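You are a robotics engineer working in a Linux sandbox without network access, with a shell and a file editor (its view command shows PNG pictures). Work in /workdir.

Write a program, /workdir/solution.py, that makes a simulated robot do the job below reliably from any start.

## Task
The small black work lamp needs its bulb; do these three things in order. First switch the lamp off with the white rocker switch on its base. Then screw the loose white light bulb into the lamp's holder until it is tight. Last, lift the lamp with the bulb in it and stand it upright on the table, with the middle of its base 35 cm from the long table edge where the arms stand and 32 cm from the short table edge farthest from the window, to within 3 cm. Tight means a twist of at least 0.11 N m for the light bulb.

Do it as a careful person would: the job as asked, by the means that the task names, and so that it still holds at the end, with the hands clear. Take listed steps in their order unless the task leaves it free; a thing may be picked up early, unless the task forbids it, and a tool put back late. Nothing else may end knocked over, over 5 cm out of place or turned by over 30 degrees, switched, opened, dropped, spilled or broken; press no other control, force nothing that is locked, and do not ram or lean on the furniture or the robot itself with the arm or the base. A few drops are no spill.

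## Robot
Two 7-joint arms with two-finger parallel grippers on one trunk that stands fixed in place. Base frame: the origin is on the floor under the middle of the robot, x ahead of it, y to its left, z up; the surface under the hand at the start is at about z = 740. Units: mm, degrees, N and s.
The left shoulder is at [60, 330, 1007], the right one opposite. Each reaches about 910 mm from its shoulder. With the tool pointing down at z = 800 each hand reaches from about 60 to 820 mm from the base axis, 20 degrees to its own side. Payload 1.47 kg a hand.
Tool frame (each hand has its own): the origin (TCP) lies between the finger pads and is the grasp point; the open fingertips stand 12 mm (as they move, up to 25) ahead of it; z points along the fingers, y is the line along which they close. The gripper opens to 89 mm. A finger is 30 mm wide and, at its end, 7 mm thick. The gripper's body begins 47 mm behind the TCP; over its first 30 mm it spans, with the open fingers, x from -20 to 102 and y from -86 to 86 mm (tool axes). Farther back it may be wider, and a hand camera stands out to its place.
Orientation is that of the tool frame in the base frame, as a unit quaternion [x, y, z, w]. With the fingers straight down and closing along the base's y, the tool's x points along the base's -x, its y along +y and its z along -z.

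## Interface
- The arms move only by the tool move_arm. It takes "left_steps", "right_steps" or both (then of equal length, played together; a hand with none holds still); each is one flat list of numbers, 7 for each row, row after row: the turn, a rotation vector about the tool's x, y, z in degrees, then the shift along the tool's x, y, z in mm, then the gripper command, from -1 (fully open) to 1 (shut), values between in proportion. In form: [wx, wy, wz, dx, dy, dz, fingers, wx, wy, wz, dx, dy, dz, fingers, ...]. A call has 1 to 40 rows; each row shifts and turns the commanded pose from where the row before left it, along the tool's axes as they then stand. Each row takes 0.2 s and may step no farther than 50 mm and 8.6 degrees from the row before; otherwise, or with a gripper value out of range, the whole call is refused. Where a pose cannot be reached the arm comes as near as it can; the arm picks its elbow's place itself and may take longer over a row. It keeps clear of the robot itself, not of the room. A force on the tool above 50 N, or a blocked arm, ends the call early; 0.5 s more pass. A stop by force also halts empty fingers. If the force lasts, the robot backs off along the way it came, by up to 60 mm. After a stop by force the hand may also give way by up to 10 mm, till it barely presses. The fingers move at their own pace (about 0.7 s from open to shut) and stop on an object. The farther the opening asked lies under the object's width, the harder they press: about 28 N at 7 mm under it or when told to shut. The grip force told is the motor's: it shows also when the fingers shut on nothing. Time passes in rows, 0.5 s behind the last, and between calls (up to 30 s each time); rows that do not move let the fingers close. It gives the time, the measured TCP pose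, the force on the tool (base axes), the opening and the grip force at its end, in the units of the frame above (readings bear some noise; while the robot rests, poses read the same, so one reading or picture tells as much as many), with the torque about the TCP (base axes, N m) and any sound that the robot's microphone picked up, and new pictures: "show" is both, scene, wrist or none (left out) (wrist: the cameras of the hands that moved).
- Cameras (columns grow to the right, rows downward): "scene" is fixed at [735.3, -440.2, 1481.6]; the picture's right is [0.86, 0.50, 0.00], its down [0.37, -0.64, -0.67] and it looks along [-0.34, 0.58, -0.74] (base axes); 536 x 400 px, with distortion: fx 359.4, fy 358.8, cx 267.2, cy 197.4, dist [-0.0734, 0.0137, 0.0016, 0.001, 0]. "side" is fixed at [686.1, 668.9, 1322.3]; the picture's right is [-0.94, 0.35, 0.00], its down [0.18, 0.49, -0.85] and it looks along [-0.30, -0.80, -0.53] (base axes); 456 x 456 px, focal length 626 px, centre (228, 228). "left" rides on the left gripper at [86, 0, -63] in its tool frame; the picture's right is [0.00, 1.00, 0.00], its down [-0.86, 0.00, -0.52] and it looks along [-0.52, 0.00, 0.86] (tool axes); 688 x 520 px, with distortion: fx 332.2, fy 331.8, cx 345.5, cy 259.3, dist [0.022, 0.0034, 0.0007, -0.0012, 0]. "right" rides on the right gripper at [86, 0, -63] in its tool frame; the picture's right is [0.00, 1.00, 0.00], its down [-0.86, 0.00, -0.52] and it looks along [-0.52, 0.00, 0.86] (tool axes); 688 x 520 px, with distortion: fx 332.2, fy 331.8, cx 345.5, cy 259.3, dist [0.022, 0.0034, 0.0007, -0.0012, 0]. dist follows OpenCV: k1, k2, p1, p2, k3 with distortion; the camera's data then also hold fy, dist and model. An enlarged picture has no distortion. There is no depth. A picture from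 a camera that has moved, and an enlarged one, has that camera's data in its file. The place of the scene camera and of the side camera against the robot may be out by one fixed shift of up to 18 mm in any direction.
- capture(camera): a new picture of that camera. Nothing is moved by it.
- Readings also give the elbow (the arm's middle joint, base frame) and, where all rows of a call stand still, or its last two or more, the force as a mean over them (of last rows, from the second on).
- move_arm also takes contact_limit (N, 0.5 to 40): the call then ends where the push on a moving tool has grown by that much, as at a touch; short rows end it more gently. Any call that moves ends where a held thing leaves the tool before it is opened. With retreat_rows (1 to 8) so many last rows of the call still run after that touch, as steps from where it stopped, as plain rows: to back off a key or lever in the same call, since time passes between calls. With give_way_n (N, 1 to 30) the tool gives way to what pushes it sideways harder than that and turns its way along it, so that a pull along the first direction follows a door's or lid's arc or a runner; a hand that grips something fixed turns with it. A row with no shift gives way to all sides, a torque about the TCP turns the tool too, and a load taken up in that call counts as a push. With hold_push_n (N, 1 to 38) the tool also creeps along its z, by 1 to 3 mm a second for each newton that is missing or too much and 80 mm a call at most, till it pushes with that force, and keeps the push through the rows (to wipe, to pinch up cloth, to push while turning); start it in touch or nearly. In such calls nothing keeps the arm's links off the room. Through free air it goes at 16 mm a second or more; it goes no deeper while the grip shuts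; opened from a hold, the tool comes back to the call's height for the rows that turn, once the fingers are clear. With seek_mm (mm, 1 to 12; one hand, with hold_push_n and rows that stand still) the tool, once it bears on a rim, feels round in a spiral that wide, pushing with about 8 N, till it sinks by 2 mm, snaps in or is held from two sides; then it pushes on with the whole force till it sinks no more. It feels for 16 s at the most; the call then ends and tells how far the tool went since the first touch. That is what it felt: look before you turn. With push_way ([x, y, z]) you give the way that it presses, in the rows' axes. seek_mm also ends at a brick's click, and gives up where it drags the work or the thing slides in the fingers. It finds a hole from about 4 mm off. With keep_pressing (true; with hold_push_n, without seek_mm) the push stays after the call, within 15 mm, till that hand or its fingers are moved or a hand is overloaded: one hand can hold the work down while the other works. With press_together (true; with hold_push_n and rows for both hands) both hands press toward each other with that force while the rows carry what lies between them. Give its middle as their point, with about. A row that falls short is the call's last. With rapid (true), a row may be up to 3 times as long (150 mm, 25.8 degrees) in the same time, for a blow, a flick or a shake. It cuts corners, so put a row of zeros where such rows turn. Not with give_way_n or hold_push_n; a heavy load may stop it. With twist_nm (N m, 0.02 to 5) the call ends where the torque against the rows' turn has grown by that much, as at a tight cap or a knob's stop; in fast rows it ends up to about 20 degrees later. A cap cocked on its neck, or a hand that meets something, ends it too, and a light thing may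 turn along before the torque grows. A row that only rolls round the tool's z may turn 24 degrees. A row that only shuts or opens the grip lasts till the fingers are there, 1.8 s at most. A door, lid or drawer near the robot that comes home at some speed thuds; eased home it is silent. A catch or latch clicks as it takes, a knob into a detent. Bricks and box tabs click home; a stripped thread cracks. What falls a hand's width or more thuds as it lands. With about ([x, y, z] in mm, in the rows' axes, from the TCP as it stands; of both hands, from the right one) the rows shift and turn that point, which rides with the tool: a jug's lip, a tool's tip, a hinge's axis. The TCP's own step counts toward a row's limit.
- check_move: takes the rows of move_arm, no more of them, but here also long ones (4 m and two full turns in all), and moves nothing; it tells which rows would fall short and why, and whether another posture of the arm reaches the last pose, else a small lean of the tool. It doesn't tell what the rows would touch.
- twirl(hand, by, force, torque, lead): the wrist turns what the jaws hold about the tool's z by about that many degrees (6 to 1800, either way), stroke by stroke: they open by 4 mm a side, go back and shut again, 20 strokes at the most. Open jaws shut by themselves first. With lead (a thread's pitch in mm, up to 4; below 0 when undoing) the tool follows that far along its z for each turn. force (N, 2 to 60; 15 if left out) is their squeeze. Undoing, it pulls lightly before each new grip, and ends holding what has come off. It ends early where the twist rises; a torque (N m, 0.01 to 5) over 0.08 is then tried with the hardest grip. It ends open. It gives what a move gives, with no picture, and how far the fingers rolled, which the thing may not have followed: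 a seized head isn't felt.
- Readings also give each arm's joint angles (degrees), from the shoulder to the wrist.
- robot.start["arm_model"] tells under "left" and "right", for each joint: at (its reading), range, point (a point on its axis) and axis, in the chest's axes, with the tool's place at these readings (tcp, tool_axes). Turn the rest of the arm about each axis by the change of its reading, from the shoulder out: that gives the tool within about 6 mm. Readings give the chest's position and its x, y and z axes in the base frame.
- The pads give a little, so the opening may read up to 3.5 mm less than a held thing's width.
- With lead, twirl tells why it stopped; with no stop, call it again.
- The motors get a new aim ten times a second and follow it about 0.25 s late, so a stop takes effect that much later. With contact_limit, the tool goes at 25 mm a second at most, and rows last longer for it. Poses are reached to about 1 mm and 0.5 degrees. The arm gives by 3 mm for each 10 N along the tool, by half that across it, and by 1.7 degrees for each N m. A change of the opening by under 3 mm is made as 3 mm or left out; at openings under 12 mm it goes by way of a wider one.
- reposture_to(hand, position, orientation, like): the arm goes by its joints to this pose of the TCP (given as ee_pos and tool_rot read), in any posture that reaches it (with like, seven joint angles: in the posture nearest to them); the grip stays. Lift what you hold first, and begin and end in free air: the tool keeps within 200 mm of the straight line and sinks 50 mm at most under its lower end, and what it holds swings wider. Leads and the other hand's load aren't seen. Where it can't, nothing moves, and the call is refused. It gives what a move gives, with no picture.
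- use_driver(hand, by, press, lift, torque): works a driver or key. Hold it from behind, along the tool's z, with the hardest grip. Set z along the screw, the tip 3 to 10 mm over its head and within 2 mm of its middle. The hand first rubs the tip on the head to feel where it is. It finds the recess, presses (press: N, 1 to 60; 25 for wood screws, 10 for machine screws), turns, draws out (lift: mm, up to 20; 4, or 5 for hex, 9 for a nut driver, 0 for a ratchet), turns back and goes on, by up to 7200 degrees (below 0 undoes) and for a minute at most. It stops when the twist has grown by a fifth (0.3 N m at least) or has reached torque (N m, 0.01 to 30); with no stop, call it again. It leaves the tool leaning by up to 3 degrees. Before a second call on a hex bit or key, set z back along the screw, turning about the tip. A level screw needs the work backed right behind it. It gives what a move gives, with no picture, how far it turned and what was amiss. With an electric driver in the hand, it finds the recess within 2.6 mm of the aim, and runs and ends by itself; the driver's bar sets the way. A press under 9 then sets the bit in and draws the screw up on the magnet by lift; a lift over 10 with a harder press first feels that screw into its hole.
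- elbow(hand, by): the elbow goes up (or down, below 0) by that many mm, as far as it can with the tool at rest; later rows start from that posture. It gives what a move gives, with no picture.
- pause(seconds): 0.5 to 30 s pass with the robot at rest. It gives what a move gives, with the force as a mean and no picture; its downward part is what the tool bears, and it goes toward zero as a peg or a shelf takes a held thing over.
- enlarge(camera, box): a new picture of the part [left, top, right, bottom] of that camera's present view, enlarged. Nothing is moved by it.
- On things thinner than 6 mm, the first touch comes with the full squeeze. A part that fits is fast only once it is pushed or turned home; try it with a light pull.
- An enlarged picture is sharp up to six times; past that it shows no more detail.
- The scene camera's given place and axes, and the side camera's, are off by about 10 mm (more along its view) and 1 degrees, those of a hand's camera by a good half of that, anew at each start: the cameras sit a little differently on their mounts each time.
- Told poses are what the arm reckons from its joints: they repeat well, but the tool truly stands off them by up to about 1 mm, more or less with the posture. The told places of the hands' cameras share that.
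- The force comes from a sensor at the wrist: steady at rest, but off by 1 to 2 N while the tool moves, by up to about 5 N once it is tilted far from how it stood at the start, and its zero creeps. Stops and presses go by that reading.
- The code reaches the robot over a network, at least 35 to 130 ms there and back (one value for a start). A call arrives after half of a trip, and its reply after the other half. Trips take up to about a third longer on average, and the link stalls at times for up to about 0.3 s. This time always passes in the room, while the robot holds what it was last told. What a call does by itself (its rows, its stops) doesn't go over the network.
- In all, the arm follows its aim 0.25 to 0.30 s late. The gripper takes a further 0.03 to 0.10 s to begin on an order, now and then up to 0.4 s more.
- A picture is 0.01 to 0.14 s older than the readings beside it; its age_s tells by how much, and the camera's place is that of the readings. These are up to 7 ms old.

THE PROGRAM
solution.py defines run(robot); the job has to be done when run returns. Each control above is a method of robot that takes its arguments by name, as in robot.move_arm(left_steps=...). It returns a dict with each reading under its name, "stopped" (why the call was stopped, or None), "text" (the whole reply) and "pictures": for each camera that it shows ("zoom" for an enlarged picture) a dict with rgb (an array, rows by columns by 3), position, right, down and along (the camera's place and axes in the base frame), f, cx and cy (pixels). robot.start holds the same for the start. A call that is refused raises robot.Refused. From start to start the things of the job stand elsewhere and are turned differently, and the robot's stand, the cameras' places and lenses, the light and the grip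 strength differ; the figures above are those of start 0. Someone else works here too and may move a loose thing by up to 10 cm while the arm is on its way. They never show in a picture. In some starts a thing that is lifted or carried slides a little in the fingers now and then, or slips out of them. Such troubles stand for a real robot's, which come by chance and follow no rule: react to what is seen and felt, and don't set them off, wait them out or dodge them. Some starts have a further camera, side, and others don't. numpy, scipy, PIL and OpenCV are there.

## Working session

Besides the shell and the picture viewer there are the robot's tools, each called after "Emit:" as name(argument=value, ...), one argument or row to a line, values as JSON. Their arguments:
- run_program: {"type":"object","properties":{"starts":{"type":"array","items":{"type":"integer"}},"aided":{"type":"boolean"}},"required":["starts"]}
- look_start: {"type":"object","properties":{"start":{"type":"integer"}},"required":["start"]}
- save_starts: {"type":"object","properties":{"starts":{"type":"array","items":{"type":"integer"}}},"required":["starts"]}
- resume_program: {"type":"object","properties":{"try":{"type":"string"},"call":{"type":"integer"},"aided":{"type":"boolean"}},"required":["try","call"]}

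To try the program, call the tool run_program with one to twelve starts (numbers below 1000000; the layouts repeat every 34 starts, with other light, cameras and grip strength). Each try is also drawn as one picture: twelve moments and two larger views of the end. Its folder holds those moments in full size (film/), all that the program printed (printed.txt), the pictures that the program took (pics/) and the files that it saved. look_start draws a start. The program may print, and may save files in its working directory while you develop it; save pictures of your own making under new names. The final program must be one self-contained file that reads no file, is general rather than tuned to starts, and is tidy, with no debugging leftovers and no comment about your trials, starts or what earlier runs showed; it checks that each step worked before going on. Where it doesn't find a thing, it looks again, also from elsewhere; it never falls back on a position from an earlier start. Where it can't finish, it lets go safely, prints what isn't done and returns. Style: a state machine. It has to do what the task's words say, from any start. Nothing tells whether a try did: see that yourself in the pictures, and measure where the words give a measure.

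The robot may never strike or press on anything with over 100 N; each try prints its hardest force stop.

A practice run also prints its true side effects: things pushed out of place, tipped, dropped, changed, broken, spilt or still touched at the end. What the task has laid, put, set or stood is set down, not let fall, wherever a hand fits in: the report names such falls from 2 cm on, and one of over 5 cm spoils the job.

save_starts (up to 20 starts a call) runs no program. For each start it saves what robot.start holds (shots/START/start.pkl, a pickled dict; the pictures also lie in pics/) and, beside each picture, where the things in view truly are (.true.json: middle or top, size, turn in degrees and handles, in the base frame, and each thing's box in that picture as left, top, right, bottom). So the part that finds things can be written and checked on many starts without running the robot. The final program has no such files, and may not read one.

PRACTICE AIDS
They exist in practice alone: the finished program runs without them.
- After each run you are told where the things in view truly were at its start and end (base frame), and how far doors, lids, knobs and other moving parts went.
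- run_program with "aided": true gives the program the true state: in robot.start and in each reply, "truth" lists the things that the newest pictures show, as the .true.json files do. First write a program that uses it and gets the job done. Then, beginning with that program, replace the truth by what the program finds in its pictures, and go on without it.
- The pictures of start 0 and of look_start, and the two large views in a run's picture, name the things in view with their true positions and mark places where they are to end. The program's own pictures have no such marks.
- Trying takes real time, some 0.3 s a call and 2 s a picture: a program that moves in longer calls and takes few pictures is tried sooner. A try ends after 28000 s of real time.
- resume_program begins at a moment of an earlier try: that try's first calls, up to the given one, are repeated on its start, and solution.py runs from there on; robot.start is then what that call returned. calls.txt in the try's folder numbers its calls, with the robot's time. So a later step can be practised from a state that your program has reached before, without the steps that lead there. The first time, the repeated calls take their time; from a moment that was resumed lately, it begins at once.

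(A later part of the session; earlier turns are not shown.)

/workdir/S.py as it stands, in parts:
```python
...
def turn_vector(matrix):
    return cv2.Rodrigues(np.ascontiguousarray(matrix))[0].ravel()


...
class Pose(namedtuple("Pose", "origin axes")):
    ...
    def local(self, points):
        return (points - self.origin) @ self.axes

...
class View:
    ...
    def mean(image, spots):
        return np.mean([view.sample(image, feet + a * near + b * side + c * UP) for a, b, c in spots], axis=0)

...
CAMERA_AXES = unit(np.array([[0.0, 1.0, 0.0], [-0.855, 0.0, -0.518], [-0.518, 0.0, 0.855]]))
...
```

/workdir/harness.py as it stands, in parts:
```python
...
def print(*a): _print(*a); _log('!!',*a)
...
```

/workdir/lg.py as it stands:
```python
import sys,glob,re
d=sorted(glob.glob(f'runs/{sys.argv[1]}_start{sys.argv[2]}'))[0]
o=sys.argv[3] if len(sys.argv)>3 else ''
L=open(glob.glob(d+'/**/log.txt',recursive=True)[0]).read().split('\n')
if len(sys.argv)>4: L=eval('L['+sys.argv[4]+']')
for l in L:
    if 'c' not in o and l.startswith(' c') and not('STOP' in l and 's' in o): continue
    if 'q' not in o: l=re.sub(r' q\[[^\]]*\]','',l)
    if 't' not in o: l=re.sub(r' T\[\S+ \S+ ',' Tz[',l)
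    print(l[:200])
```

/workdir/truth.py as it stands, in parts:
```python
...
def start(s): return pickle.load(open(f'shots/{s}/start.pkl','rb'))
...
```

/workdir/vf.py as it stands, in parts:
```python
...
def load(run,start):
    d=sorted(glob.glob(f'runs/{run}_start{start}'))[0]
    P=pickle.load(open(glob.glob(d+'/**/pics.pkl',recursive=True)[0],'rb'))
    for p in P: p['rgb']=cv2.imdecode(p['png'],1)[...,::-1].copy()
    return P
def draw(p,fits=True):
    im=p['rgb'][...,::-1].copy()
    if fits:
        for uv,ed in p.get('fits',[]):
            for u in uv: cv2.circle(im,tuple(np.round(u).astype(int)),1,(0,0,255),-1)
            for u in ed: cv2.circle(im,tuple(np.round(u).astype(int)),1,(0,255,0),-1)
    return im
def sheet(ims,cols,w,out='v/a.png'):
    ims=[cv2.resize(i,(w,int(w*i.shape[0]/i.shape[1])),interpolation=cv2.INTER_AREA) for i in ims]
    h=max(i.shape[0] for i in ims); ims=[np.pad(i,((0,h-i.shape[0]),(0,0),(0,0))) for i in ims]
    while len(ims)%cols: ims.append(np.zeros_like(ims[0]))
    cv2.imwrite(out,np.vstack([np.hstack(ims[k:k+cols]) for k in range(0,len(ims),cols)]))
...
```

```bash
cd /workdir && python lg.py 031 42506 | sed -n 1,62p | grep -v option | cut -c1-120; python lg.py 031 600717 > /tmp/l.txt; n=$(grep -n "== lift_lamp" /tmp/l.txt | head -1 | cut -d: -f1); sed -n "$((n)),$((n+24))p" /tmp/l.txt | grep -v "light bulb" | cut -c1-130; python vf.py 031 42506 7,9,11,13,16,18 3 520 nofit
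```

```text
cwd /workdir/runs/031_start42506 ['stopped', 'text', 'clock', 'chest position', 'chest axes', 'truth', 'pictures', 'arm_
  TRUTH switch 10.0
  TRUTH work lamp [549.0, 81.0, 790.0] yaw -46.0 tilt 0
  TRUTH light bulb [550.0, -50.0, 792.0] yaw -90.0 tilt 0
== survey cpu1 mem138
  place [548.0 72.0 740.0] 0.86
  place [532.0 236.0 740.0] 0.34
== study_lamp cpu5 mem293
  fit LAMP [547.9 73.1 740.1] ax[-0.2 -0.1] sup0.92/203 pic 7
  obs lamp [547.4 72.8 740.0] mount [-0.0 0.0 -0.1]
  fit LAMP [557.1 78.1 740.1] ax[-0.1 -0.1] sup0.95/204 pic 9
  obs lamp [548.5 82.1 740.0] mount [8.3 1.5 1.0]
  fit LAMP [552.6 76.8 741.4] ax[-0.4 0.4] sup0.88/204 pic 11
  obs lamp [548.6 82.0 740.0] mount [4.1 -2.6 -1.1]
  fit LAMP [548.2 81.3 739.9] ax[-0.2 -0.1] sup0.93/203 pic 13
  obs lamp [548.7 81.6 740.0] mount [3.4 -2.2 -1.0]
  rocker [224.00 0.34]
  goal [580.1 -34.5 740.0] unwind -66
== find_bulb cpu19 mem313
  place [552.0 -52.0 740.0] 0.98
  place [592.0 -32.0 740.0] 0.77
  fit BULB [549.6 -49.1 817.9] ax[0.2 0.1] sup0.90/117 pic 15
  fit BULB [581.8 -26.7 771.0] ax[48.7 27.1] sup0.21/121 pic 15
== press_switch cpu22 mem334
  fit LAMP [548.2 81.8 740.1] ax[-0.2 -0.2] sup0.88/144 pic 16
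  obs lamp [548.6 81.6 740.0] mount [2.9 -2.1 -0.9]
  TRUTH switch 9.6
  TRUTH switch 2.2
  TRUTH switch -10.0
== check_switch cpu25 mem340
  fit LAMP [549.4 81.0 740.3] ax[-0.0 0.1] sup0.95/203 pic 18
  obs lamp [549.6 81.0 740.0] mount [2.8 -2.1 -0.8]
  rocker [226.00 0.36]
== pick_bulb cpu28 mem341
  fit BULB [549.7 -48.7 817.9] ax[0.1 0.1] sup0.89/121 pic 19
  TRUTH light bulb [549.0, -49.0, 792.0] yaw -90.0 tilt 1
  TRUTH light bulb [550.0, -51.0, 919.0] yaw -90.0 tilt 1
== insert_bulb cpu29 mem342
  fit BULB [549.1 -49.3 944.6] ax[-0.3 0.6] sup0.94/115 pic 20
  fit BULB [549.3 -49.0 944.6] ax[-0.2 0.8] sup0.95/115 pic 20
  TRUTH light bulb [550.0, 81.0, 921.0] yaw -90.0 tilt 1
  fit BULB [549.5 81.6 946.0] ax[-0.6 -0.6] sup0.88/114 pic 21
  fit BULB [549.6 81.8 946.0] ax[-0.4 -0.4] sup0.90/115 pic 21
  TRUTH light bulb [550.0, 79.0, 900.0] yaw -90.0 tilt 0
  fit BULB [549.8 80.2 925.2] ax[0.1 -0.3] sup0.94/115 pic 22
  fit BULB [549.8 80.2 925.1] ax[0.1 -0.3] sup0.93/114 pic 22
  fit LAMP [548.6 82.1 740.0] ax[0.2 0.1] sup0.77/178 pic 22
== lift_lamp cpu46 mem333
  option right lean55 side179 cam179 [179] gaps [68 0 33] cpu47
  fit LAMP [461.3 133.0 741.0] ax[-1.2 -0.1] sup0.89/160 pic 36
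  fit BULB [460.6 132.7 893.5] ax[-2.9 0.5] sup0.96/67 pic 36
  height 152.5
  TRUTH work lamp [463.0, 131.0, 831.0] yaw -141.0 tilt 0
  fit LAMP [462.6 130.7 780.6] ax[-0.3 -0.2] sup0.60/119 pic 37
  fit LAMP [465.7 131.3 780.2] ax[-2.1 4.7] sup0.49/124 pic 37
== carry_lamp cpu51 mem335
  TRUTH work lamp [479.0, 103.0, 833.0] yaw -139.0 tilt 0
  fit LAMP [479.0 102.4 783.2] ax[-2.5 -0.1] sup0.66/119 pic 38
== carry_lamp cpu51 mem335
  TRUTH work lamp [498.0, 72.0, 832.0] yaw -139.0 tilt 0
  fit LAMP [498.4 71.2 782.6] ax[-2.4 -0.0] sup0.62/119 pic 39
== carry_lamp cpu52 mem335
  TRUTH work lamp [516.0, 39.0, 831.0] yaw -138.0 tilt 1
  fit LAMP [516.4 39.9 781.8] ax[-2.4 -0.4] sup0.66/119 pic 40
== carry_lamp cpu52 mem335
  TRUTH work lamp [531.0, 15.0, 833.0] yaw -137.0 tilt 0
```

View /workdir/v/a.png

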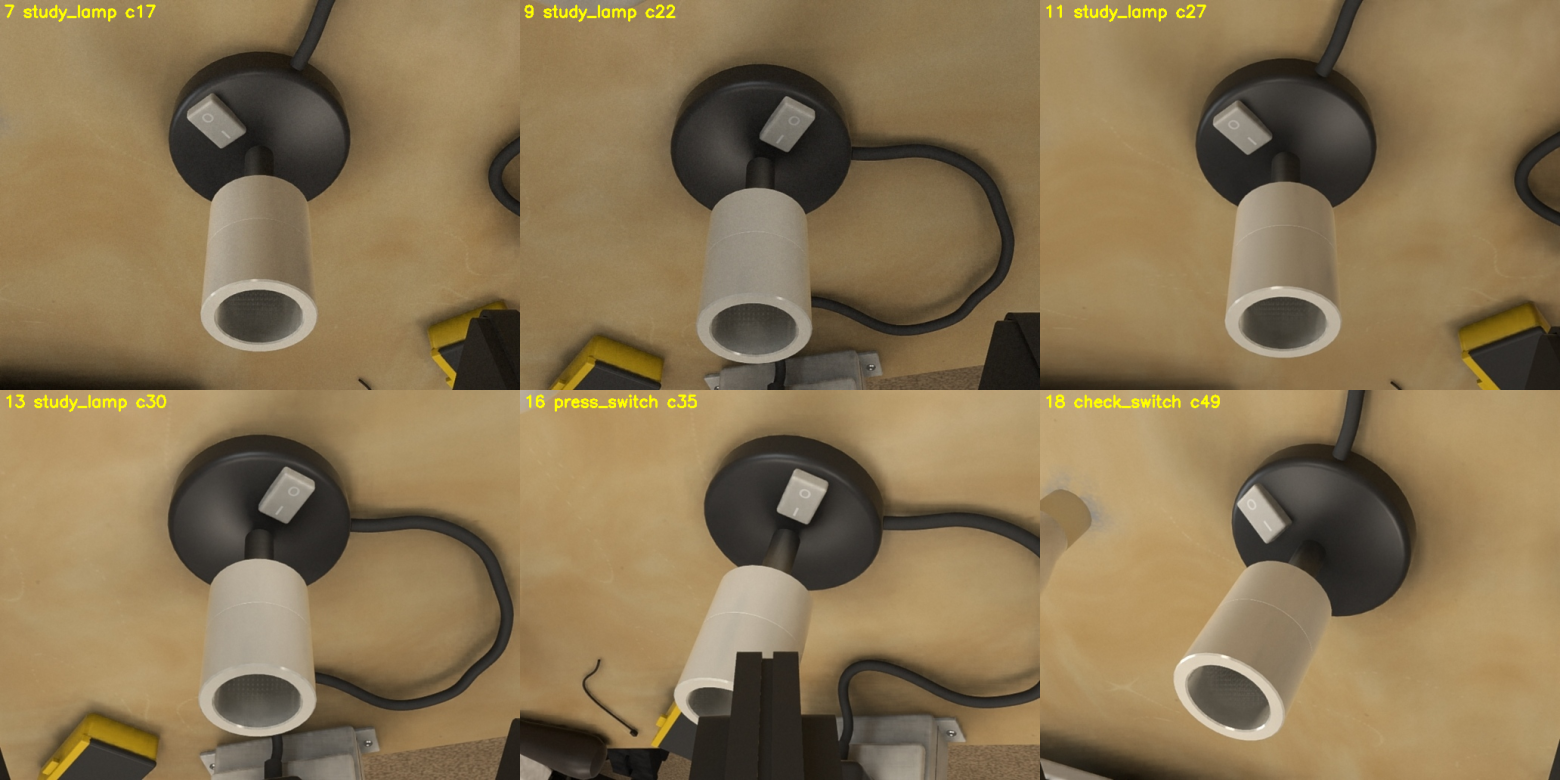

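```bash
cd /workdir && python - <<'E'
from vf import *
ims=[]
for s,i in (('600717',37),('600717',39),('874704',None),('946436',None)):
    P=load('031',s)
    if i is None: i=[k for k,p in enumerate(P) if p['state']=='carry_lamp'][0]
    p=P[i]; p['fits']=p['fits'][:1]; ims.append(draw(p))
sheet(ims,2,760)
E
```

```text
(no output)
```

View /workdir/v/a.png

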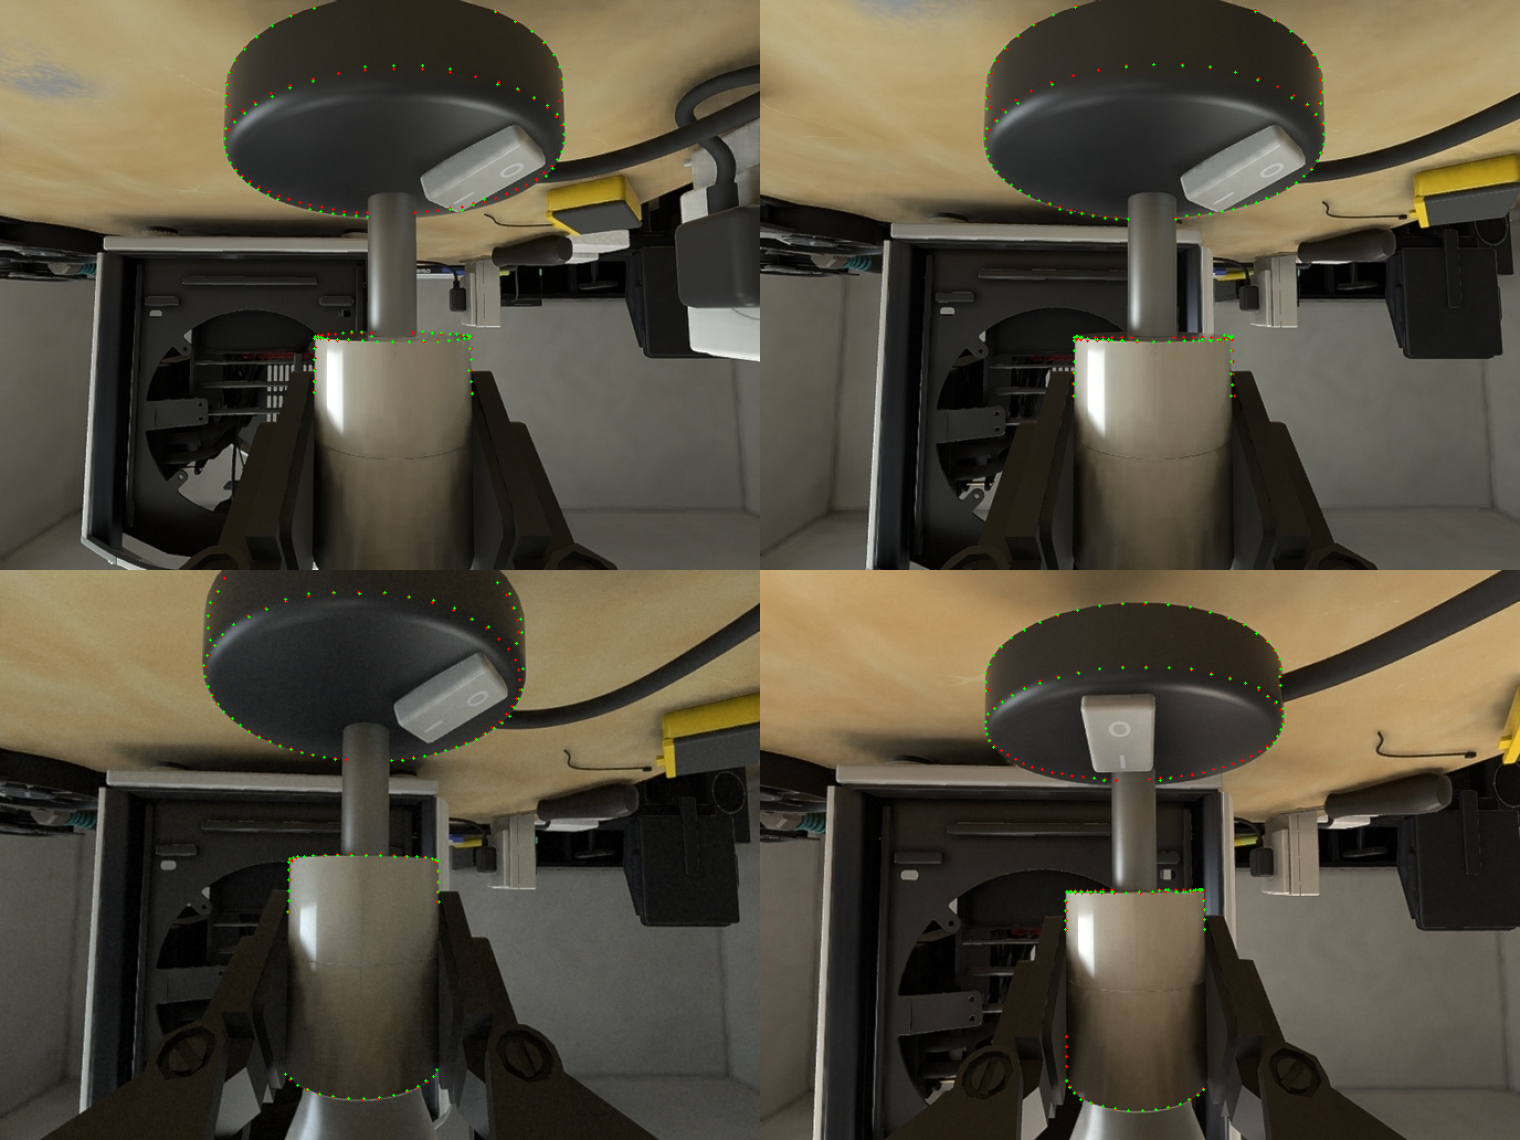

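```bash
cd /workdir && python - <<'E'
from S import *; from truth import start
P=[];A=[];F=[]
for s in range(40):
    r=start(s)
    for side in('left','right'):
        p=r['pictures'][side]; t=Pose(np.array(r[side+'_ee_pos']),Rotation.from_quat(r[side+'_tool_rot']).as_matrix())
        P.append(t.local(np.array(p['position']))); ax=np.array([p['right'],p['down'],p['along']])@t.axes
        A.append(np.degrees(turn_vector(ax@CAMERA_AXES.T))); F.append((p['f'],p['cx'],p['cy']))
for X in(P,A,F): print(np.mean(X,0).round(2),np.std(X,0).round(2),np.ptp(X,axis=0).round(1))
E
python lg.py 031 874704 | grep "obs lamp" | tail -4;  python lg.py 031 600717 | grep "obs lamp" | tail -4
```

```text
[ 8.630e+01 -3.000e-02 -6.362e+01] [0.6  0.76 0.51] [2.6 3.5 2.1]
[-0.07 -0.   -0.01] [0.05 0.06 0.06] [0.2 0.3 0.3]
[332.2 345.5 259.3] [0. 0. 0.] [0. 0. 0.]
  obs lamp [515.1 100.0 740.0] mount [4.9 6.0 11.5]
  obs lamp [515.4 99.4 740.0] mount [4.5 6.8 11.9]
  obs lamp [515.4 99.3 740.0] mount [3.9 7.0 11.7]
  obs lamp [515.8 99.7 740.0] mount [4.0 7.1 11.7]
  obs lamp [460.9 134.0 740.0] mount [0.5 0.8 10.2]
  obs lamp [461.4 134.5 740.0] mount [1.1 1.4 10.6]
  obs lamp [461.3 134.6 740.0] mount [1.3 1.3 10.4]
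  obs lamp [461.3 134.6 740.0] mount [1.4 1.4 10.4]
```

Emit:
run_program(
  starts=[903892,295157,376695,233421,281536,228771,930023,141803],
  aided=true,
)

```text
start 903892: the program ran to its end; ended at 409 s after 203 calls; force stops 0; side effects: none; picture: runs/032_start903892/film.png
truly, at the start (base frame, mm): lamp switch middle [693.0, 106.0, 758.0], turned to 10.0 degrees (shut -10.0, open 10.0); work lamp middle [671.0, 96.0, 790.0], turned 111.0 degrees; table corner top [630.0, -70.0, 740.0], turned -90.0 degrees; lamp plug middle [630.0, 234.0, 806.0], turned 0.0 degrees; light bulb middle [600.0, -50.0, 792.0], turned -90.0 degrees; lamp cord middle [662.0, 138.0, 749.0]; memory stick middle [627.0, -140.0, 744.0], turned -10.0 degrees; memory stick middle [627.0, -201.0, 744.0], turned 8.0 degrees; memory stick middle [635.0, -171.0, 744.0], turned -1.0 degrees
truly, at the end (base frame, mm): lamp switch middle [630.0, -4.0, 758.0], turned to -10.0 degrees (shut -10.0, open 10.0); work lamp middle [633.0, -29.0, 790.0], turned -179.0 degrees; table corner top [630.0, -70.0, 740.0], turned -90.0 degrees; front spare board slot left latch middle [583.0, -610.0, 796.0], turned to 35.0 degrees (shut 0.0, open 35.0); rear spare board slot left latch middle [597.0, -615.0, 797.0], turned to 0.0 degrees (shut 0.0, open 35.0); speed dial middle [664.0, -404.0, 777.0], turned to 0.0 degrees (shut 0.0, open 270.0); processor middle [600.0, -515.0, 746.0], turned -82.0 degrees; chip tray middle [600.0, -515.0, 743.0], turned -82.0 degrees; tester switch middle [662.0, -355.0, 771.0], turned to -10.0 degrees (shut -10.0, open 10.0); block battery middle [675.0, -452.0, 753.0], turned -90.0 degrees; lamp plug middle [630.0, 234.0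, 806.0], turned 0.0 degrees; fan tester middle [675.0, -402.0, 758.0], turned -90.0 degrees; memory module middle [597.0, -685.0, 804.0], turned -90.0 degrees; coin cell clip middle [663.0, -631.0, 793.0], turned to 0.0 degrees (shut 0.0, open 35.0); coin cell middle [675.0, -631.0, 790.0], turned -90.0 degrees; socket plate middle [650.0, -685.0, 792.0], turned to -0.0 degrees (shut 0.0, open 110.0)
truly, parts that move: lamp switch turns from -10 (shut) to 10 (open) degrees: 10 at the start, -10 to 10 on the way, -10 at the end; power button slides from 0 (shut) to 2 (open) mm: -0 at the start, -0 to -0 on the way, -0 at the end; fan speed button slides from 0 (shut) to 2 (open) mm: -0 at the start, -0 to -0 on the way, -0 at the end; bit case lid turns from 0 (shut) to 150 (open) degrees: -0 at the start, -0 to -0 on the way, -0 at the end; reset button slides from 0 (shut) to 2 (open) mm: -0 at the start, -0 to -0 on the way, -0 at the end; tester switch turns from -10 (shut) to 10 (open) degrees: -10 at the start, -10 to -10 on the way, -10 at the end; speed dial turns from 0 (shut) to 270 (open) degrees: 0 at the start, 0 to 0 on the way, 0 at the end; case fan rotor turns from 0 (shut) to 360 (open) degrees: -0 at the start, -0 to -0 on the way, -0 at the end
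The job is done.

start 295157: the program ran to its end; ended at 479 s after 243 calls; force stops 0; side effects: none; picture: runs/032_start295157/film.png
truly, at the start (base frame, mm): lamp switch middle [577.0, 79.0, 758.0], turned to 10.0 degrees (shut -10.0, open 10.0); work lamp middle [599.0, 89.0, 790.0], turned -70.0 degrees; table corner top [630.0, -70.0, 740.0], turned -90.0 degrees; lamp plug middle [630.0, 234.0, 806.0], turned 0.0 degrees; lamp cord middle [557.0, 195.0, 746.0]; light bulb middle [600.0, -50.0, 792.0], turned -90.0 degrees; memory stick middle [627.0, -140.0, 744.0], turned -10.0 degrees; bit case lid middle [748.0, 236.0, 759.0], turned to -0.0 degrees (shut 0.0, open 150.0); fan speed button middle [817.0, -63.0, 1073.0], slid to -0.0 (shut 0.0, open 2.0); memory stick middle [635.0, -170.0, 744.0], turned -1.0 degrees; memory stick middle [627.0, -201.0, 744.0], turned 8.0 degrees; reset button middle [822.0, -87.0, 1074.0], slid to -0.0 (shut 0.0, open 2.0); bit case middle [748.0, 236.0, 748.0], turned -50.0 degrees; power button middle [821.0, -33.0, 1073.0], slid to -0.0 (shut 0.0, open 2.0)
truly, at the end (base frame, mm): lamp switch middle [606.0, -39.0, 758.0], turned to -10.0 degrees (shut -10.0, open 10.0); work lamp middle [631.0, -37.0, 790.0], turned -90.0 degrees; table corner top [630.0, -70.0, 740.0], turned -90.0 degrees; front spare board slot left latch middle [583.0, -610.0, 796.0], turned to 35.0 degrees (shut 0.0, open 35.0); rear spare board slot left latch middle [597.0, -615.0, 797.0], turned to 0.0 degrees (shut 0.0, open 35.0); speed dial middle [664.0, -404.0, 777.0], turned to 0.0 degrees (shut 0.0, open 270.0); processor middle [600.0, -515.0, 746.0], turned -82.0 degrees; chip tray middle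 [600.0, -515.0, 743.0], turned -82.0 degrees; tester switch middle [662.0, -355.0, 771.0], turned to -10.0 degrees (shut -10.0, open 10.0); block battery middle [675.0, -451.0, 753.0], turned -90.0 degrees; lamp plug middle [630.0, 234.0, 806.0], turned 0.0 degrees; fan tester middle [675.0, -402.0, 758.0], turned -90.0 degrees; memory module middle [597.0, -685.0, 804.0], turned -90.0 degrees; coin cell clip middle [663.0, -631.0, 793.0], turned to 0.0 degrees (shut 0.0, open 35.0); coin cell middle [675.0, -631.0, 790.0], turned -90.0 degrees; socket plate middle [650.0, -685.0, 792.0], turned to -0.0 degrees (shut 0.0, open 110.0)
truly, parts that move: lamp switch turns from -10 (shut) to 10 (open) degrees: 10 at the start, -10 to 10 on the way, -10 at the end; bit case lid turns from 0 (shut) to 150 (open) degrees: -0 at the start, -0 to -0 on the way, -0 at the end; fan speed button slides from 0 (shut) to 2 (open) mm: -0 at the start, -0 to -0 on the way, -0 at the end; reset button slides from 0 (shut) to 2 (open) mm: -0 at the start, -0 to -0 on the way, -0 at the end; power button slides from 0 (shut) to 2 (open) mm: -0 at the start, -0 to -0 on the way, -0 at the end; tester switch turns from -10 (shut) to 10 (open) degrees: -10 at the start, -10 to -10 on the way, -10 at the end; speed dial turns from 0 (shut) to 270 (open) degrees: 0 at the start, 0 to 0 on the way, 0 at the end; front computer slot left latch turns from 0 (shut) to 35 (open) degrees: 0 at the start, 0 to 0 on the way, 0 at the end
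screw_bulb: the left hand did not get there (out of reach)
The job is done.

start 376695: the program ran to its end; ended at 441 s after 256 calls; force stops 0; side effects: none; picture: runs/032_start376695/film.png
truly, at the start (base frame, mm): lamp switch middle [645.0, 1.0, 758.0], turned to 10.0 degrees (shut -10.0, open 10.0); work lamp middle [643.0, 26.0, 790.0], turned 0.0 degrees; table corner top [580.0, -70.0, 740.0], turned -90.0 degrees; tester switch middle [612.0, -355.0, 771.0], turned to -10.0 degrees (shut -10.0, open 10.0); speed dial middle [614.0, -404.0, 777.0], turned to 0.0 degrees (shut 0.0, open 270.0); memory stick middle [577.0, -201.0, 744.0], turned 8.0 degrees; fan tester middle [625.0, -402.0, 758.0], turned -90.0 degrees; lamp plug middle [580.0, 234.0, 806.0], turned 0.0 degrees; memory stick middle [585.0, -171.0, 744.0], turned -1.0 degrees; reset button middle [772.0, -87.0, 1074.0], slid to -0.0 (shut 0.0, open 2.0); memory stick middle [577.0, -140.0, 744.0], turned -10.0 degrees; fan speed button middle [767.0, -64.0, 1073.0], slid to -0.0 (shut 0.0, open 2.0); block battery middle [625.0, -452.0, 753.0], turned -90.0 degrees; light bulb middle [550.0, -50.0, 792.0], turned -90.0 degrees; lamp cord middle [554.0, 105.0, 746.0]; power button middle [771.0, -33.0, 1073.0], slid to -0.0 (shut 0.0, open 2.0)
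truly, at the end (base frame, mm): lamp switch middle [556.0, -38.0, 758.0], turned to -10.0 degrees (shut -10.0, open 10.0); work lamp middle [581.0, -34.0, 790.0], turned -87.0 degrees; table corner top [580.0, -70.0, 740.0], turned -90.0 degrees; speed dial middle [614.0, -404.0, 777.0], turned to 0.0 degrees (shut 0.0, open 270.0); front spare board slot left latch middle [533.0, -610.0, 796.0], turned to 35.0 degrees (shut 0.0, open 35.0); rear spare board slot left latch middle [547.0, -615.0, 797.0], turned to 0.0 degrees (shut 0.0, open 35.0); processor middle [550.0, -515.0, 746.0], turned -82.0 degrees; tester switch middle [612.0, -355.0, 771.0], turned to -10.0 degrees (shut -10.0, open 10.0); chip tray middle [550.0, -515.0, 743.0], turned -82.0 degrees; block battery middle [625.0, -452.0, 753.0], turned -90.0 degrees; fan tester middle [625.0, -402.0, 758.0], turned -90.0 degrees; lamp plug middle [580.0, 234.0, 806.0], turned 0.0 degrees; coin cell clip middle [613.0, -631.0, 793.0], turned to 0.0 degrees (shut 0.0, open 35.0); memory module middle [547.0, -685.0, 804.0], turned -90.0 degrees; coin cell middle [625.0, -631.0, 790.0], turned -90.0 degrees; socket plate middle [600.0, -685.0, 792.0], turned to -0.0 degrees (shut 0.0, open 110.0)
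truly, parts that move: lamp switch turns from -10 (shut) to 10 (open) degrees: 10 at the start, -10 to 10 on the way, -10 at the end; tester switch turns from -10 (shut) to 10 (open) degrees: -10 at the start, -10 to -10 on the way, -10 at the end; speed dial turns from 0 (shut) to 270 (open) degrees: 0 at the start, 0 to 0 on the way, 0 at the end; reset button slides from 0 (shut) to 2 (open) mm: -0 at the start, -0 to -0 on the way, -0 at the end; fan speed button slides from 0 (shut) to 2 (open) mm: -0 at the start, -0 to -0 on the way, -0 at the end; power button slides from 0 (shut) to 2 (open) mm: -0 at the start, -0 to -0 on the way, -0 at the end; bit case lid turns from 0 (shut) to 150 (open) degrees: -0 at the start, -0 to -0 on the way, -0 at the end; front computer slot right latch turns from 0 (shut) to 35 (open) degrees: 0 at the start, 0 to 0 on the way, 0 at the end
carry_lamp: the lamp slid in the fingers
The job is done.

start 233421: the program ran to its end; ended at 375 s after 185 calls; force stops 0; side effects: none; picture: runs/032_start233421/film.png
truly, at the start (base frame, mm): lamp switch middle [619.0, 91.0, 758.0], turned to 10.0 degrees (shut -10.0, open 10.0); work lamp middle [598.0, 104.0, 790.0], turned 54.0 degrees; table corner top [580.0, -20.0, 740.0], turned -90.0 degrees; light bulb middle [550.0, 0.0, 792.0], turned -90.0 degrees; memory stick middle [577.0, -151.0, 744.0], turned 8.0 degrees; memory stick middle [585.0, -120.0, 744.0], turned -1.0 degrees; memory stick middle [577.0, -90.0, 744.0], turned -10.0 degrees; tester switch middle [612.0, -305.0, 771.0], turned to -10.0 degrees (shut -10.0, open 10.0); reset button middle [772.0, -37.0, 1074.0], slid to -0.0 (shut 0.0, open 2.0); speed dial middle [614.0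, -354.0, 777.0], turned to 0.0 degrees (shut 0.0, open 270.0); fan speed button middle [767.0, -13.0, 1073.0], slid to -0.0 (shut 0.0, open 2.0); lamp plug middle [580.0, 284.0, 806.0], turned 0.0 degrees; fan tester middle [625.0, -352.0, 758.0], turned -90.0 degrees; power button middle [771.0, 17.0, 1073.0], slid to -0.0 (shut 0.0, open 2.0); lamp cord middle [557.0, 149.0, 747.0]; block battery middle [625.0, -401.0, 753.0], turned -90.0 degrees
truly, at the end (base frame, mm): lamp switch middle [566.0, 2.0, 758.0], turned to -10.0 degrees (shut -10.0, open 10.0); work lamp middle [582.0, 21.0, 790.0], turned -45.0 degrees; table corner top [580.0, -20.0, 740.0], turned -90.0 degrees; front spare board slot left latch middle [533.0, -560.0, 796.0], turned to 35.0 degrees (shut 0.0, open 35.0); rear spare board slot left latch middle [547.0, -565.0, 797.0], turned to 0.0 degrees (shut 0.0, open 35.0); lamp plug middle [580.0, 284.0, 806.0], turned 0.0 degrees; processor middle [550.0, -465.0, 746.0], turned -82.0 degrees; chip tray middle [550.0, -465.0, 743.0], turned -82.0 degrees; speed dial middle [614.0, -354.0, 777.0], turned to 0.0 degrees (shut 0.0, open 270.0); memory module middle [547.0, -635.0, 804.0], turned -90.0 degrees; coin cell clip middle [613.0, -581.0, 793.0], turned to 0.0 degrees (shut 0.0, open 35.0); coin cell middle [625.0, -581.0, 790.0], turned -90.0 degrees; block battery middle [625.0, -401.0, 753.0], turned -90.0 degrees; tester switch middle [612.0, -305.0, 771.0], turned to -10.0 degrees (shut -10.0, open 10.0); socket plate middle [600.0, -635.0, 792.0], turned to -0.0 degrees (shut 0.0, open 110.0); fan tester middle [625.0, -352.0, 758.0], turned -90.0 degrees
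truly, parts that move: lamp switch turns from -10 (shut) to 10 (open) degrees: 10 at the start, -10 to 10 on the way, -10 at the end; tester switch turns from -10 (shut) to 10 (open) degrees: -10 at the start, -10 to -10 on the way, -10 at the end; reset button slides from 0 (shut) to 2 (open) mm: -0 at the start, -0 to -0 on the way, -0 at the end; speed dial turns from 0 (shut) to 270 (open) degrees: 0 at the start, 0 to 0 on the way, 0 at the end; fan speed button slides from 0 (shut) to 2 (open) mm: -0 at the start, -0 to -0 on the way, -0 at the end; power button slides from 0 (shut) to 2 (open) mm: -0 at the start, -0 to -0 on the way, -0 at the end; bit case lid turns from 0 (shut) to 150 (open) degrees: -0 at the start, -0 to -0 on the way, -0 at the end; front computer slot left latch turns from 0 (shut) to 35 (open) degrees: 0 at the start, 0 to 0 on the way, 0 at the end
The job is done.

start 281536: the program ran to its end; ended at 418 s after 208 calls; force stops 0; side effects: none; picture: runs/032_start281536/film.png
truly, at the start (base frame, mm): lamp switch middle [619.0, 4.0, 758.0], turned to 10.0 degrees (shut -10.0, open 10.0); work lamp middle [597.0, 16.0, 790.0], turned 57.0 degrees; table corner top [580.0, -120.0, 740.0], turned -90.0 degrees; lamp plug middle [580.0, 184.0, 806.0], turned 0.0 degrees; light bulb middle [550.0, -100.0, 792.0], turned -90.0 degrees; lamp cord middle [556.0, 53.0, 747.0]; memory stick middle [577.0, -190.0, 744.0], turned -10.0 degrees; memory stick middle [577.0, -251.0, 744.0], turned 8.0 degrees; memory stick middle [585.0, -221.0, 744.0], turned -1.0 degrees; reset button middle [772.0, -137.0, 1074.0], slid to -0.0 (shut 0.0, open 2.0); fan speed button middle [767.0, -114.0, 1073.0], slid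 to -0.0 (shut 0.0, open 2.0); power button middle [771.0, -83.0, 1073.0], slid to -0.0 (shut 0.0, open 2.0); bit case lid middle [699.0, 186.0, 759.0], turned to -0.0 degrees (shut 0.0, open 150.0); tester switch middle [612.0, -405.0, 771.0], turned to -10.0 degrees (shut -10.0, open 10.0); bit case middle [698.0, 186.0, 748.0], turned -50.0 degrees; speed dial middle [614.0, -454.0, 777.0], turned to 0.0 degrees (shut 0.0, open 270.0)
truly, at the end (base frame, mm): lamp switch middle [556.0, -87.0, 758.0], turned to -10.0 degrees (shut -10.0, open 10.0); work lamp middle [580.0, -84.0, 790.0], turned -88.0 degrees; table corner top [580.0, -120.0, 740.0], turned -90.0 degrees; speed dial middle [614.0, -454.0, 777.0], turned to 0.0 degrees (shut 0.0, open 270.0); tester switch middle [612.0, -405.0, 771.0], turned to -10.0 degrees (shut -10.0, open 10.0); fan tester middle [625.0, -452.0, 758.0], turned -90.0 degrees; processor middle [550.0, -565.0, 746.0], turned -82.0 degrees; block battery middle [625.0, -502.0, 753.0], turned -90.0 degrees; chip tray middle [550.0, -565.0, 743.0], turned -82.0 degrees; rear spare board slot left latch middle [547.0, -665.0, 797.0], turned to 0.0 degrees (shut 0.0, open 35.0); memory stick middle [577.0, -251.0, 744.0], turned 8.0 degrees; lamp plug middle [580.0, 184.0, 806.0], turned 0.0 degrees; coin cell middle [625.0, -681.0, 790.0], turned -90.0 degrees; memory module middle [547.0, -735.0, 804.0], turned -90.0 degrees; memory stick middle [585.0, -221.0, 744.0], turned -1.0 degrees; light bulb middle [580.0, -84.0, 868.0], turned 128.0 degrees
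truly, parts that move: lamp switch turns from -10 (shut) to 10 (open) degrees: 10 at the start, -10 to 10 on the way, -10 at the end; reset button slides from 0 (shut) to 2 (open) mm: -0 at the start, -0 to -0 on the way, -0 at the end; fan speed button slides from 0 (shut) to 2 (open) mm: -0 at the start, -0 to -0 on the way, -0 at the end; power button slides from 0 (shut) to 2 (open) mm: -0 at the start, -0 to -0 on the way, -0 at the end; bit case lid turns from 0 (shut) to 150 (open) degrees: -0 at the start, -0 to -0 on the way, -0 at the end; tester switch turns from -10 (shut) to 10 (open) degrees: -10 at the start, -10 to -10 on the way, -10 at the end; speed dial turns from 0 (shut) to 270 (open) degrees: 0 at the start, 0 to 0 on the way, 0 at the end; front spare board slot left latch turns from 0 (shut) to 35 (open) degrees: 35 at the start, 35 to 35 on the way, 35 at the end
The job is done.

start 228771: the program ran to its end; ended at 414 s after 222 calls; force stops 0; side effects: none; picture: runs/032_start228771/film.png
truly, at the start (base frame, mm): lamp switch middle [581.0, 15.0, 758.0], turned to 10.0 degrees (shut -10.0, open 10.0); work lamp middle [558.0, 25.0, 790.0], turned 63.0 degrees; table corner top [530.0, -120.0, 740.0], turned -90.0 degrees; light bulb middle [500.0, -100.0, 792.0], turned -90.0 degrees; lamp plug middle [530.0, 184.0, 806.0], turned 0.0 degrees; fan speed button middle [717.0, -114.0, 1073.0], slid to -0.0 (shut 0.0, open 2.0); reset button middle [722.0, -137.0, 1074.0], slid to -0.0 (shut 0.0, open 2.0); power button middle [721.0, -83.0, 1073.0], slid to -0.0 (shut 0.0, open 2.0); lamp cord middle [514.0, 54.0, 747.0]; memory stick middle [527.0, -190.0, 744.0], turned -10.0 degrees; memory stick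 middle [535.0, -221.0, 744.0], turned -1.0 degrees; memory stick middle [527.0, -251.0, 744.0], turned 8.0 degrees; bit case lid middle [649.0, 186.0, 759.0], turned to -0.0 degrees (shut 0.0, open 150.0); bit case middle [648.0, 186.0, 748.0], turned -50.0 degrees
truly, at the end (base frame, mm): lamp switch middle [510.0, -98.0, 758.0], turned to -10.0 degrees (shut -10.0, open 10.0); work lamp middle [532.0, -85.0, 790.0], turned -63.0 degrees; table corner top [530.0, -120.0, 740.0], turned -90.0 degrees; speed dial middle [564.0, -454.0, 777.0], turned to 0.0 degrees (shut 0.0, open 270.0); tester switch middle [562.0, -405.0, 771.0], turned to -10.0 degrees (shut -10.0, open 10.0); fan tester middle [575.0, -452.0, 758.0], turned -90.0 degrees; front spare board slot left latch middle [483.0, -660.0, 796.0], turned to 35.0 degrees (shut 0.0, open 35.0); rear spare board slot left latch middle [497.0, -665.0, 797.0], turned to 0.0 degrees (shut 0.0, open 35.0); lamp plug middle [530.0, 184.0, 806.0], turned 0.0 degrees; memory stick middle [527.0, -251.0, 744.0], turned 8.0 degrees; coin cell clip middle [563.0, -681.0, 793.0], turned to 0.0 degrees (shut 0.0, open 35.0); coin cell middle [575.0, -681.0, 790.0], turned -90.0 degrees; memory stick middle [535.0, -221.0, 744.0], turned -1.0 degrees; memory module middle [497.0, -735.0, 804.0], turned -90.0 degrees; light bulb middle [532.0, -85.0, 868.0], turned 154.0 degrees; memory stick middle [527.0, -190.0, 744.0], turned -10.0 degrees
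truly, parts that move: lamp switch turns from -10 (shut) to 10 (open) degrees: 10 at the start, -10 to 10 on the way, -10 at the end; fan speed button slides from 0 (shut) to 2 (open) mm: -0 at the start, -0 to -0 on the way, -0 at the end; reset button slides from 0 (shut) to 2 (open) mm: -0 at the start, -0 to -0 on the way, -0 at the end; power button slides from 0 (shut) to 2 (open) mm: -0 at the start, -0 to -0 on the way, -0 at the end; bit case lid turns from 0 (shut) to 150 (open) degrees: -0 at the start, -0 to -0 on the way, -0 at the end; tester switch turns from -10 (shut) to 10 (open) degrees: -10 at the start, -10 to -10 on the way, -10 at the end; front radiator rotor turns from 0 (shut) to 360 (open) degrees: -0 at the start, -0 to -0 on the way, -0 at the end; speed dial turns from 0 (shut) to 270 (open) degrees: 0 at the start, 0 to 0 on the way, 0 at the end
The job is done.

start 930023: the program ran to its end; ended at 486 s after 273 calls; force stops 0; side effects: none; picture: runs/032_start930023/film.png
truly, at the start (base frame, mm): lamp switch middle [654.0, 27.0, 758.0], turned to 10.0 degrees (shut -10.0, open 10.0); work lamp middle [630.0, 32.0, 790.0], turned 75.0 degrees; table corner top [630.0, -120.0, 740.0], turned -90.0 degrees; light bulb middle [600.0, -100.0, 792.0], turned -90.0 degrees; memory stick middle [627.0, -190.0, 744.0], turned -10.0 degrees; memory stick middle [635.0, -221.0, 744.0], turned -1.0 degrees; memory stick middle [627.0, -251.0, 744.0], turned 8.0 degrees; fan speed button middle [817.0, -114.0, 1073.0], slid to -0.0 (shut 0.0, open 2.0); reset button middle [822.0, -137.0, 1074.0], slid to -0.0 (shut 0.0, open 2.0); lamp plug middle [630.0, 184.0, 806.0], turned 0.0 degrees; power button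 middle [821.0, -83.0, 1073.0], slid to -0.0 (shut 0.0, open 2.0); lamp cord middle [606.0, 58.0, 747.0]; tester switch middle [662.0, -405.0, 771.0], turned to -10.0 degrees (shut -10.0, open 10.0)
truly, at the end (base frame, mm): lamp switch middle [606.0, -87.0, 758.0], turned to -10.0 degrees (shut -10.0, open 10.0); work lamp middle [630.0, -84.0, 790.0], turned -89.0 degrees; table corner top [630.0, -120.0, 740.0], turned -90.0 degrees; speed dial middle [664.0, -454.0, 777.0], turned to 0.0 degrees (shut 0.0, open 270.0); tester switch middle [662.0, -405.0, 771.0], turned to -10.0 degrees (shut -10.0, open 10.0); processor middle [600.0, -565.0, 746.0], turned -82.0 degrees; front spare board slot left latch middle [583.0, -660.0, 796.0], turned to 35.0 degrees (shut 0.0, open 35.0); chip tray middle [600.0, -565.0, 743.0], turned -82.0 degrees; fan tester middle [675.0, -452.0, 758.0], turned -90.0 degrees; rear spare board slot left latch middle [597.0, -665.0, 797.0], turned to 0.0 degrees (shut 0.0, open 35.0); block battery middle [675.0, -502.0, 753.0], turned -90.0 degrees; memory stick middle [627.0, -251.0, 744.0], turned 8.0 degrees; lamp plug middle [630.0, 184.0, 806.0], turned 0.0 degrees; memory module middle [597.0, -735.0, 804.0], turned -90.0 degrees; coin cell middle [675.0, -681.0, 790.0], turned -90.0 degrees; memory stick middle [635.0, -221.0, 744.0], turned -1.0 degrees
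truly, parts that move: lamp switch turns from -10 (shut) to 10 (open) degrees: 10 at the start, -10 to 10 on the way, -10 at the end; fan speed button slides from 0 (shut) to 2 (open) mm: -0 at the start, -0 to -0 on the way, -0 at the end; reset button slides from 0 (shut) to 2 (open) mm: -0 at the start, -0 to -0 on the way, -0 at the end; power button slides from 0 (shut) to 2 (open) mm: -0 at the start, -0 to -0 on the way, -0 at the end; tester switch turns from -10 (shut) to 10 (open) degrees: -10 at the start, -10 to -10 on the way, -10 at the end; bit case lid turns from 0 (shut) to 150 (open) degrees: -0 at the start, -0 to -0 on the way, -0 at the end; speed dial turns from 0 (shut) to 270 (open) degrees: 0 at the start, 0 to 0 on the way, 0 at the end; socket plate turns from 0 (shut) to 110 (open) degrees: -0 at the start, -0 to -0 on the way, -0 at the end
The job is done.

start 141803: the program ran to its end; ended at 505 s after 287 calls; force stops 0; side effects: none; picture: runs/032_start141803/film.png
truly, at the start (base frame, mm): lamp switch middle [670.0, -18.0, 758.0], turned to 10.0 degrees (shut -10.0, open 10.0); work lamp middle [648.0, -7.0, 790.0], turned 59.0 degrees; table corner top [580.0, -120.0, 740.0], turned -90.0 degrees; light bulb middle [550.0, -100.0, 792.0], turned -90.0 degrees; memory stick middle [577.0, -251.0, 744.0], turned 8.0 degrees; memory stick middle [577.0, -190.0, 744.0], turned -10.0 degrees; memory stick middle [585.0, -221.0, 744.0], turned -1.0 degrees; lamp plug middle [580.0, 184.0, 806.0], turned 0.0 degrees; reset button middle [772.0, -137.0, 1074.0], slid to -0.0 (shut 0.0, open 2.0); fan speed button middle [767.0, -114.0, 1073.0], slid to -0.0 (shut 0.0, open 2.0); tester switch middle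 [612.0, -405.0, 771.0], turned to -10.0 degrees (shut -10.0, open 10.0); power button middle [771.0, -83.0, 1073.0], slid to -0.0 (shut 0.0, open 2.0); speed dial middle [614.0, -454.0, 777.0], turned to 0.0 degrees (shut 0.0, open 270.0); lamp cord middle [590.0, 41.0, 747.0]; fan tester middle [625.0, -452.0, 758.0], turned -90.0 degrees; front radiator screw middle [828.0, -232.0, 989.0], turned to 720.0 degrees (shut 720.0, open 0.0)
truly, at the end (base frame, mm): lamp switch middle [553.0, -89.0, 758.0], turned to -10.0 degrees (shut -10.0, open 10.0); work lamp middle [578.0, -84.0, 790.0], turned -83.0 degrees; table corner top [580.0, -120.0, 740.0], turned -90.0 degrees; speed dial middle [614.0, -454.0, 777.0], turned to 0.0 degrees (shut 0.0, open 270.0); tester switch middle [612.0, -405.0, 771.0], turned to -10.0 degrees (shut -10.0, open 10.0); fan tester middle [625.0, -452.0, 758.0], turned -90.0 degrees; processor middle [550.0, -565.0, 746.0], turned -82.0 degrees; block battery middle [625.0, -502.0, 753.0], turned -90.0 degrees; chip tray middle [550.0, -565.0, 743.0], turned -82.0 degrees; front spare board slot left latch middle [533.0, -660.0, 796.0], turned to 35.0 degrees (shut 0.0, open 35.0); rear spare board slot left latch middle [547.0, -665.0, 797.0], turned to 0.0 degrees (shut 0.0, open 35.0); lamp plug middle [580.0, 184.0, 806.0], turned 0.0 degrees; memory stick middle [577.0, -251.0, 744.0], turned 8.0 degrees; coin cell clip middle [613.0, -681.0, 793.0], turned to 0.0 degrees (shut 0.0, open 35.0); coin cell middle [625.0, -681.0, 790.0], turned -90.0 degrees; memory module middle [547.0, -735.0, 804.0], turned -90.0 degrees
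truly, parts that move: lamp switch turns from -10 (shut) to 10 (open) degrees: 10 at the start, -10 to 10 on the way, -10 at the end; reset button slides from 0 (shut) to 2 (open) mm: -0 at the start, -0 to -0 on the way, -0 at the end; fan speed button slides from 0 (shut) to 2 (open) mm: -0 at the start, -0 to -0 on the way, -0 at the end; tester switch turns from -10 (shut) to 10 (open) degrees: -10 at the start, -10 to -10 on the way, -10 at the end; power button slides from 0 (shut) to 2 (open) mm: -0 at the start, -0 to -0 on the way, -0 at the end; speed dial turns from 0 (shut) to 270 (open) degrees: 0 at the start, 0 to 0 on the way, 0 at the end; front radiator screw turns from 720 (shut) to 0 (open) degrees: 720 at the start, 720 to 720 on the way, 720 at the end; bit case lid turns from 0 (shut) to 150 (open) degrees: -0 at the start, -0 to -0 on the way, -0 at the end
The job is done.
```

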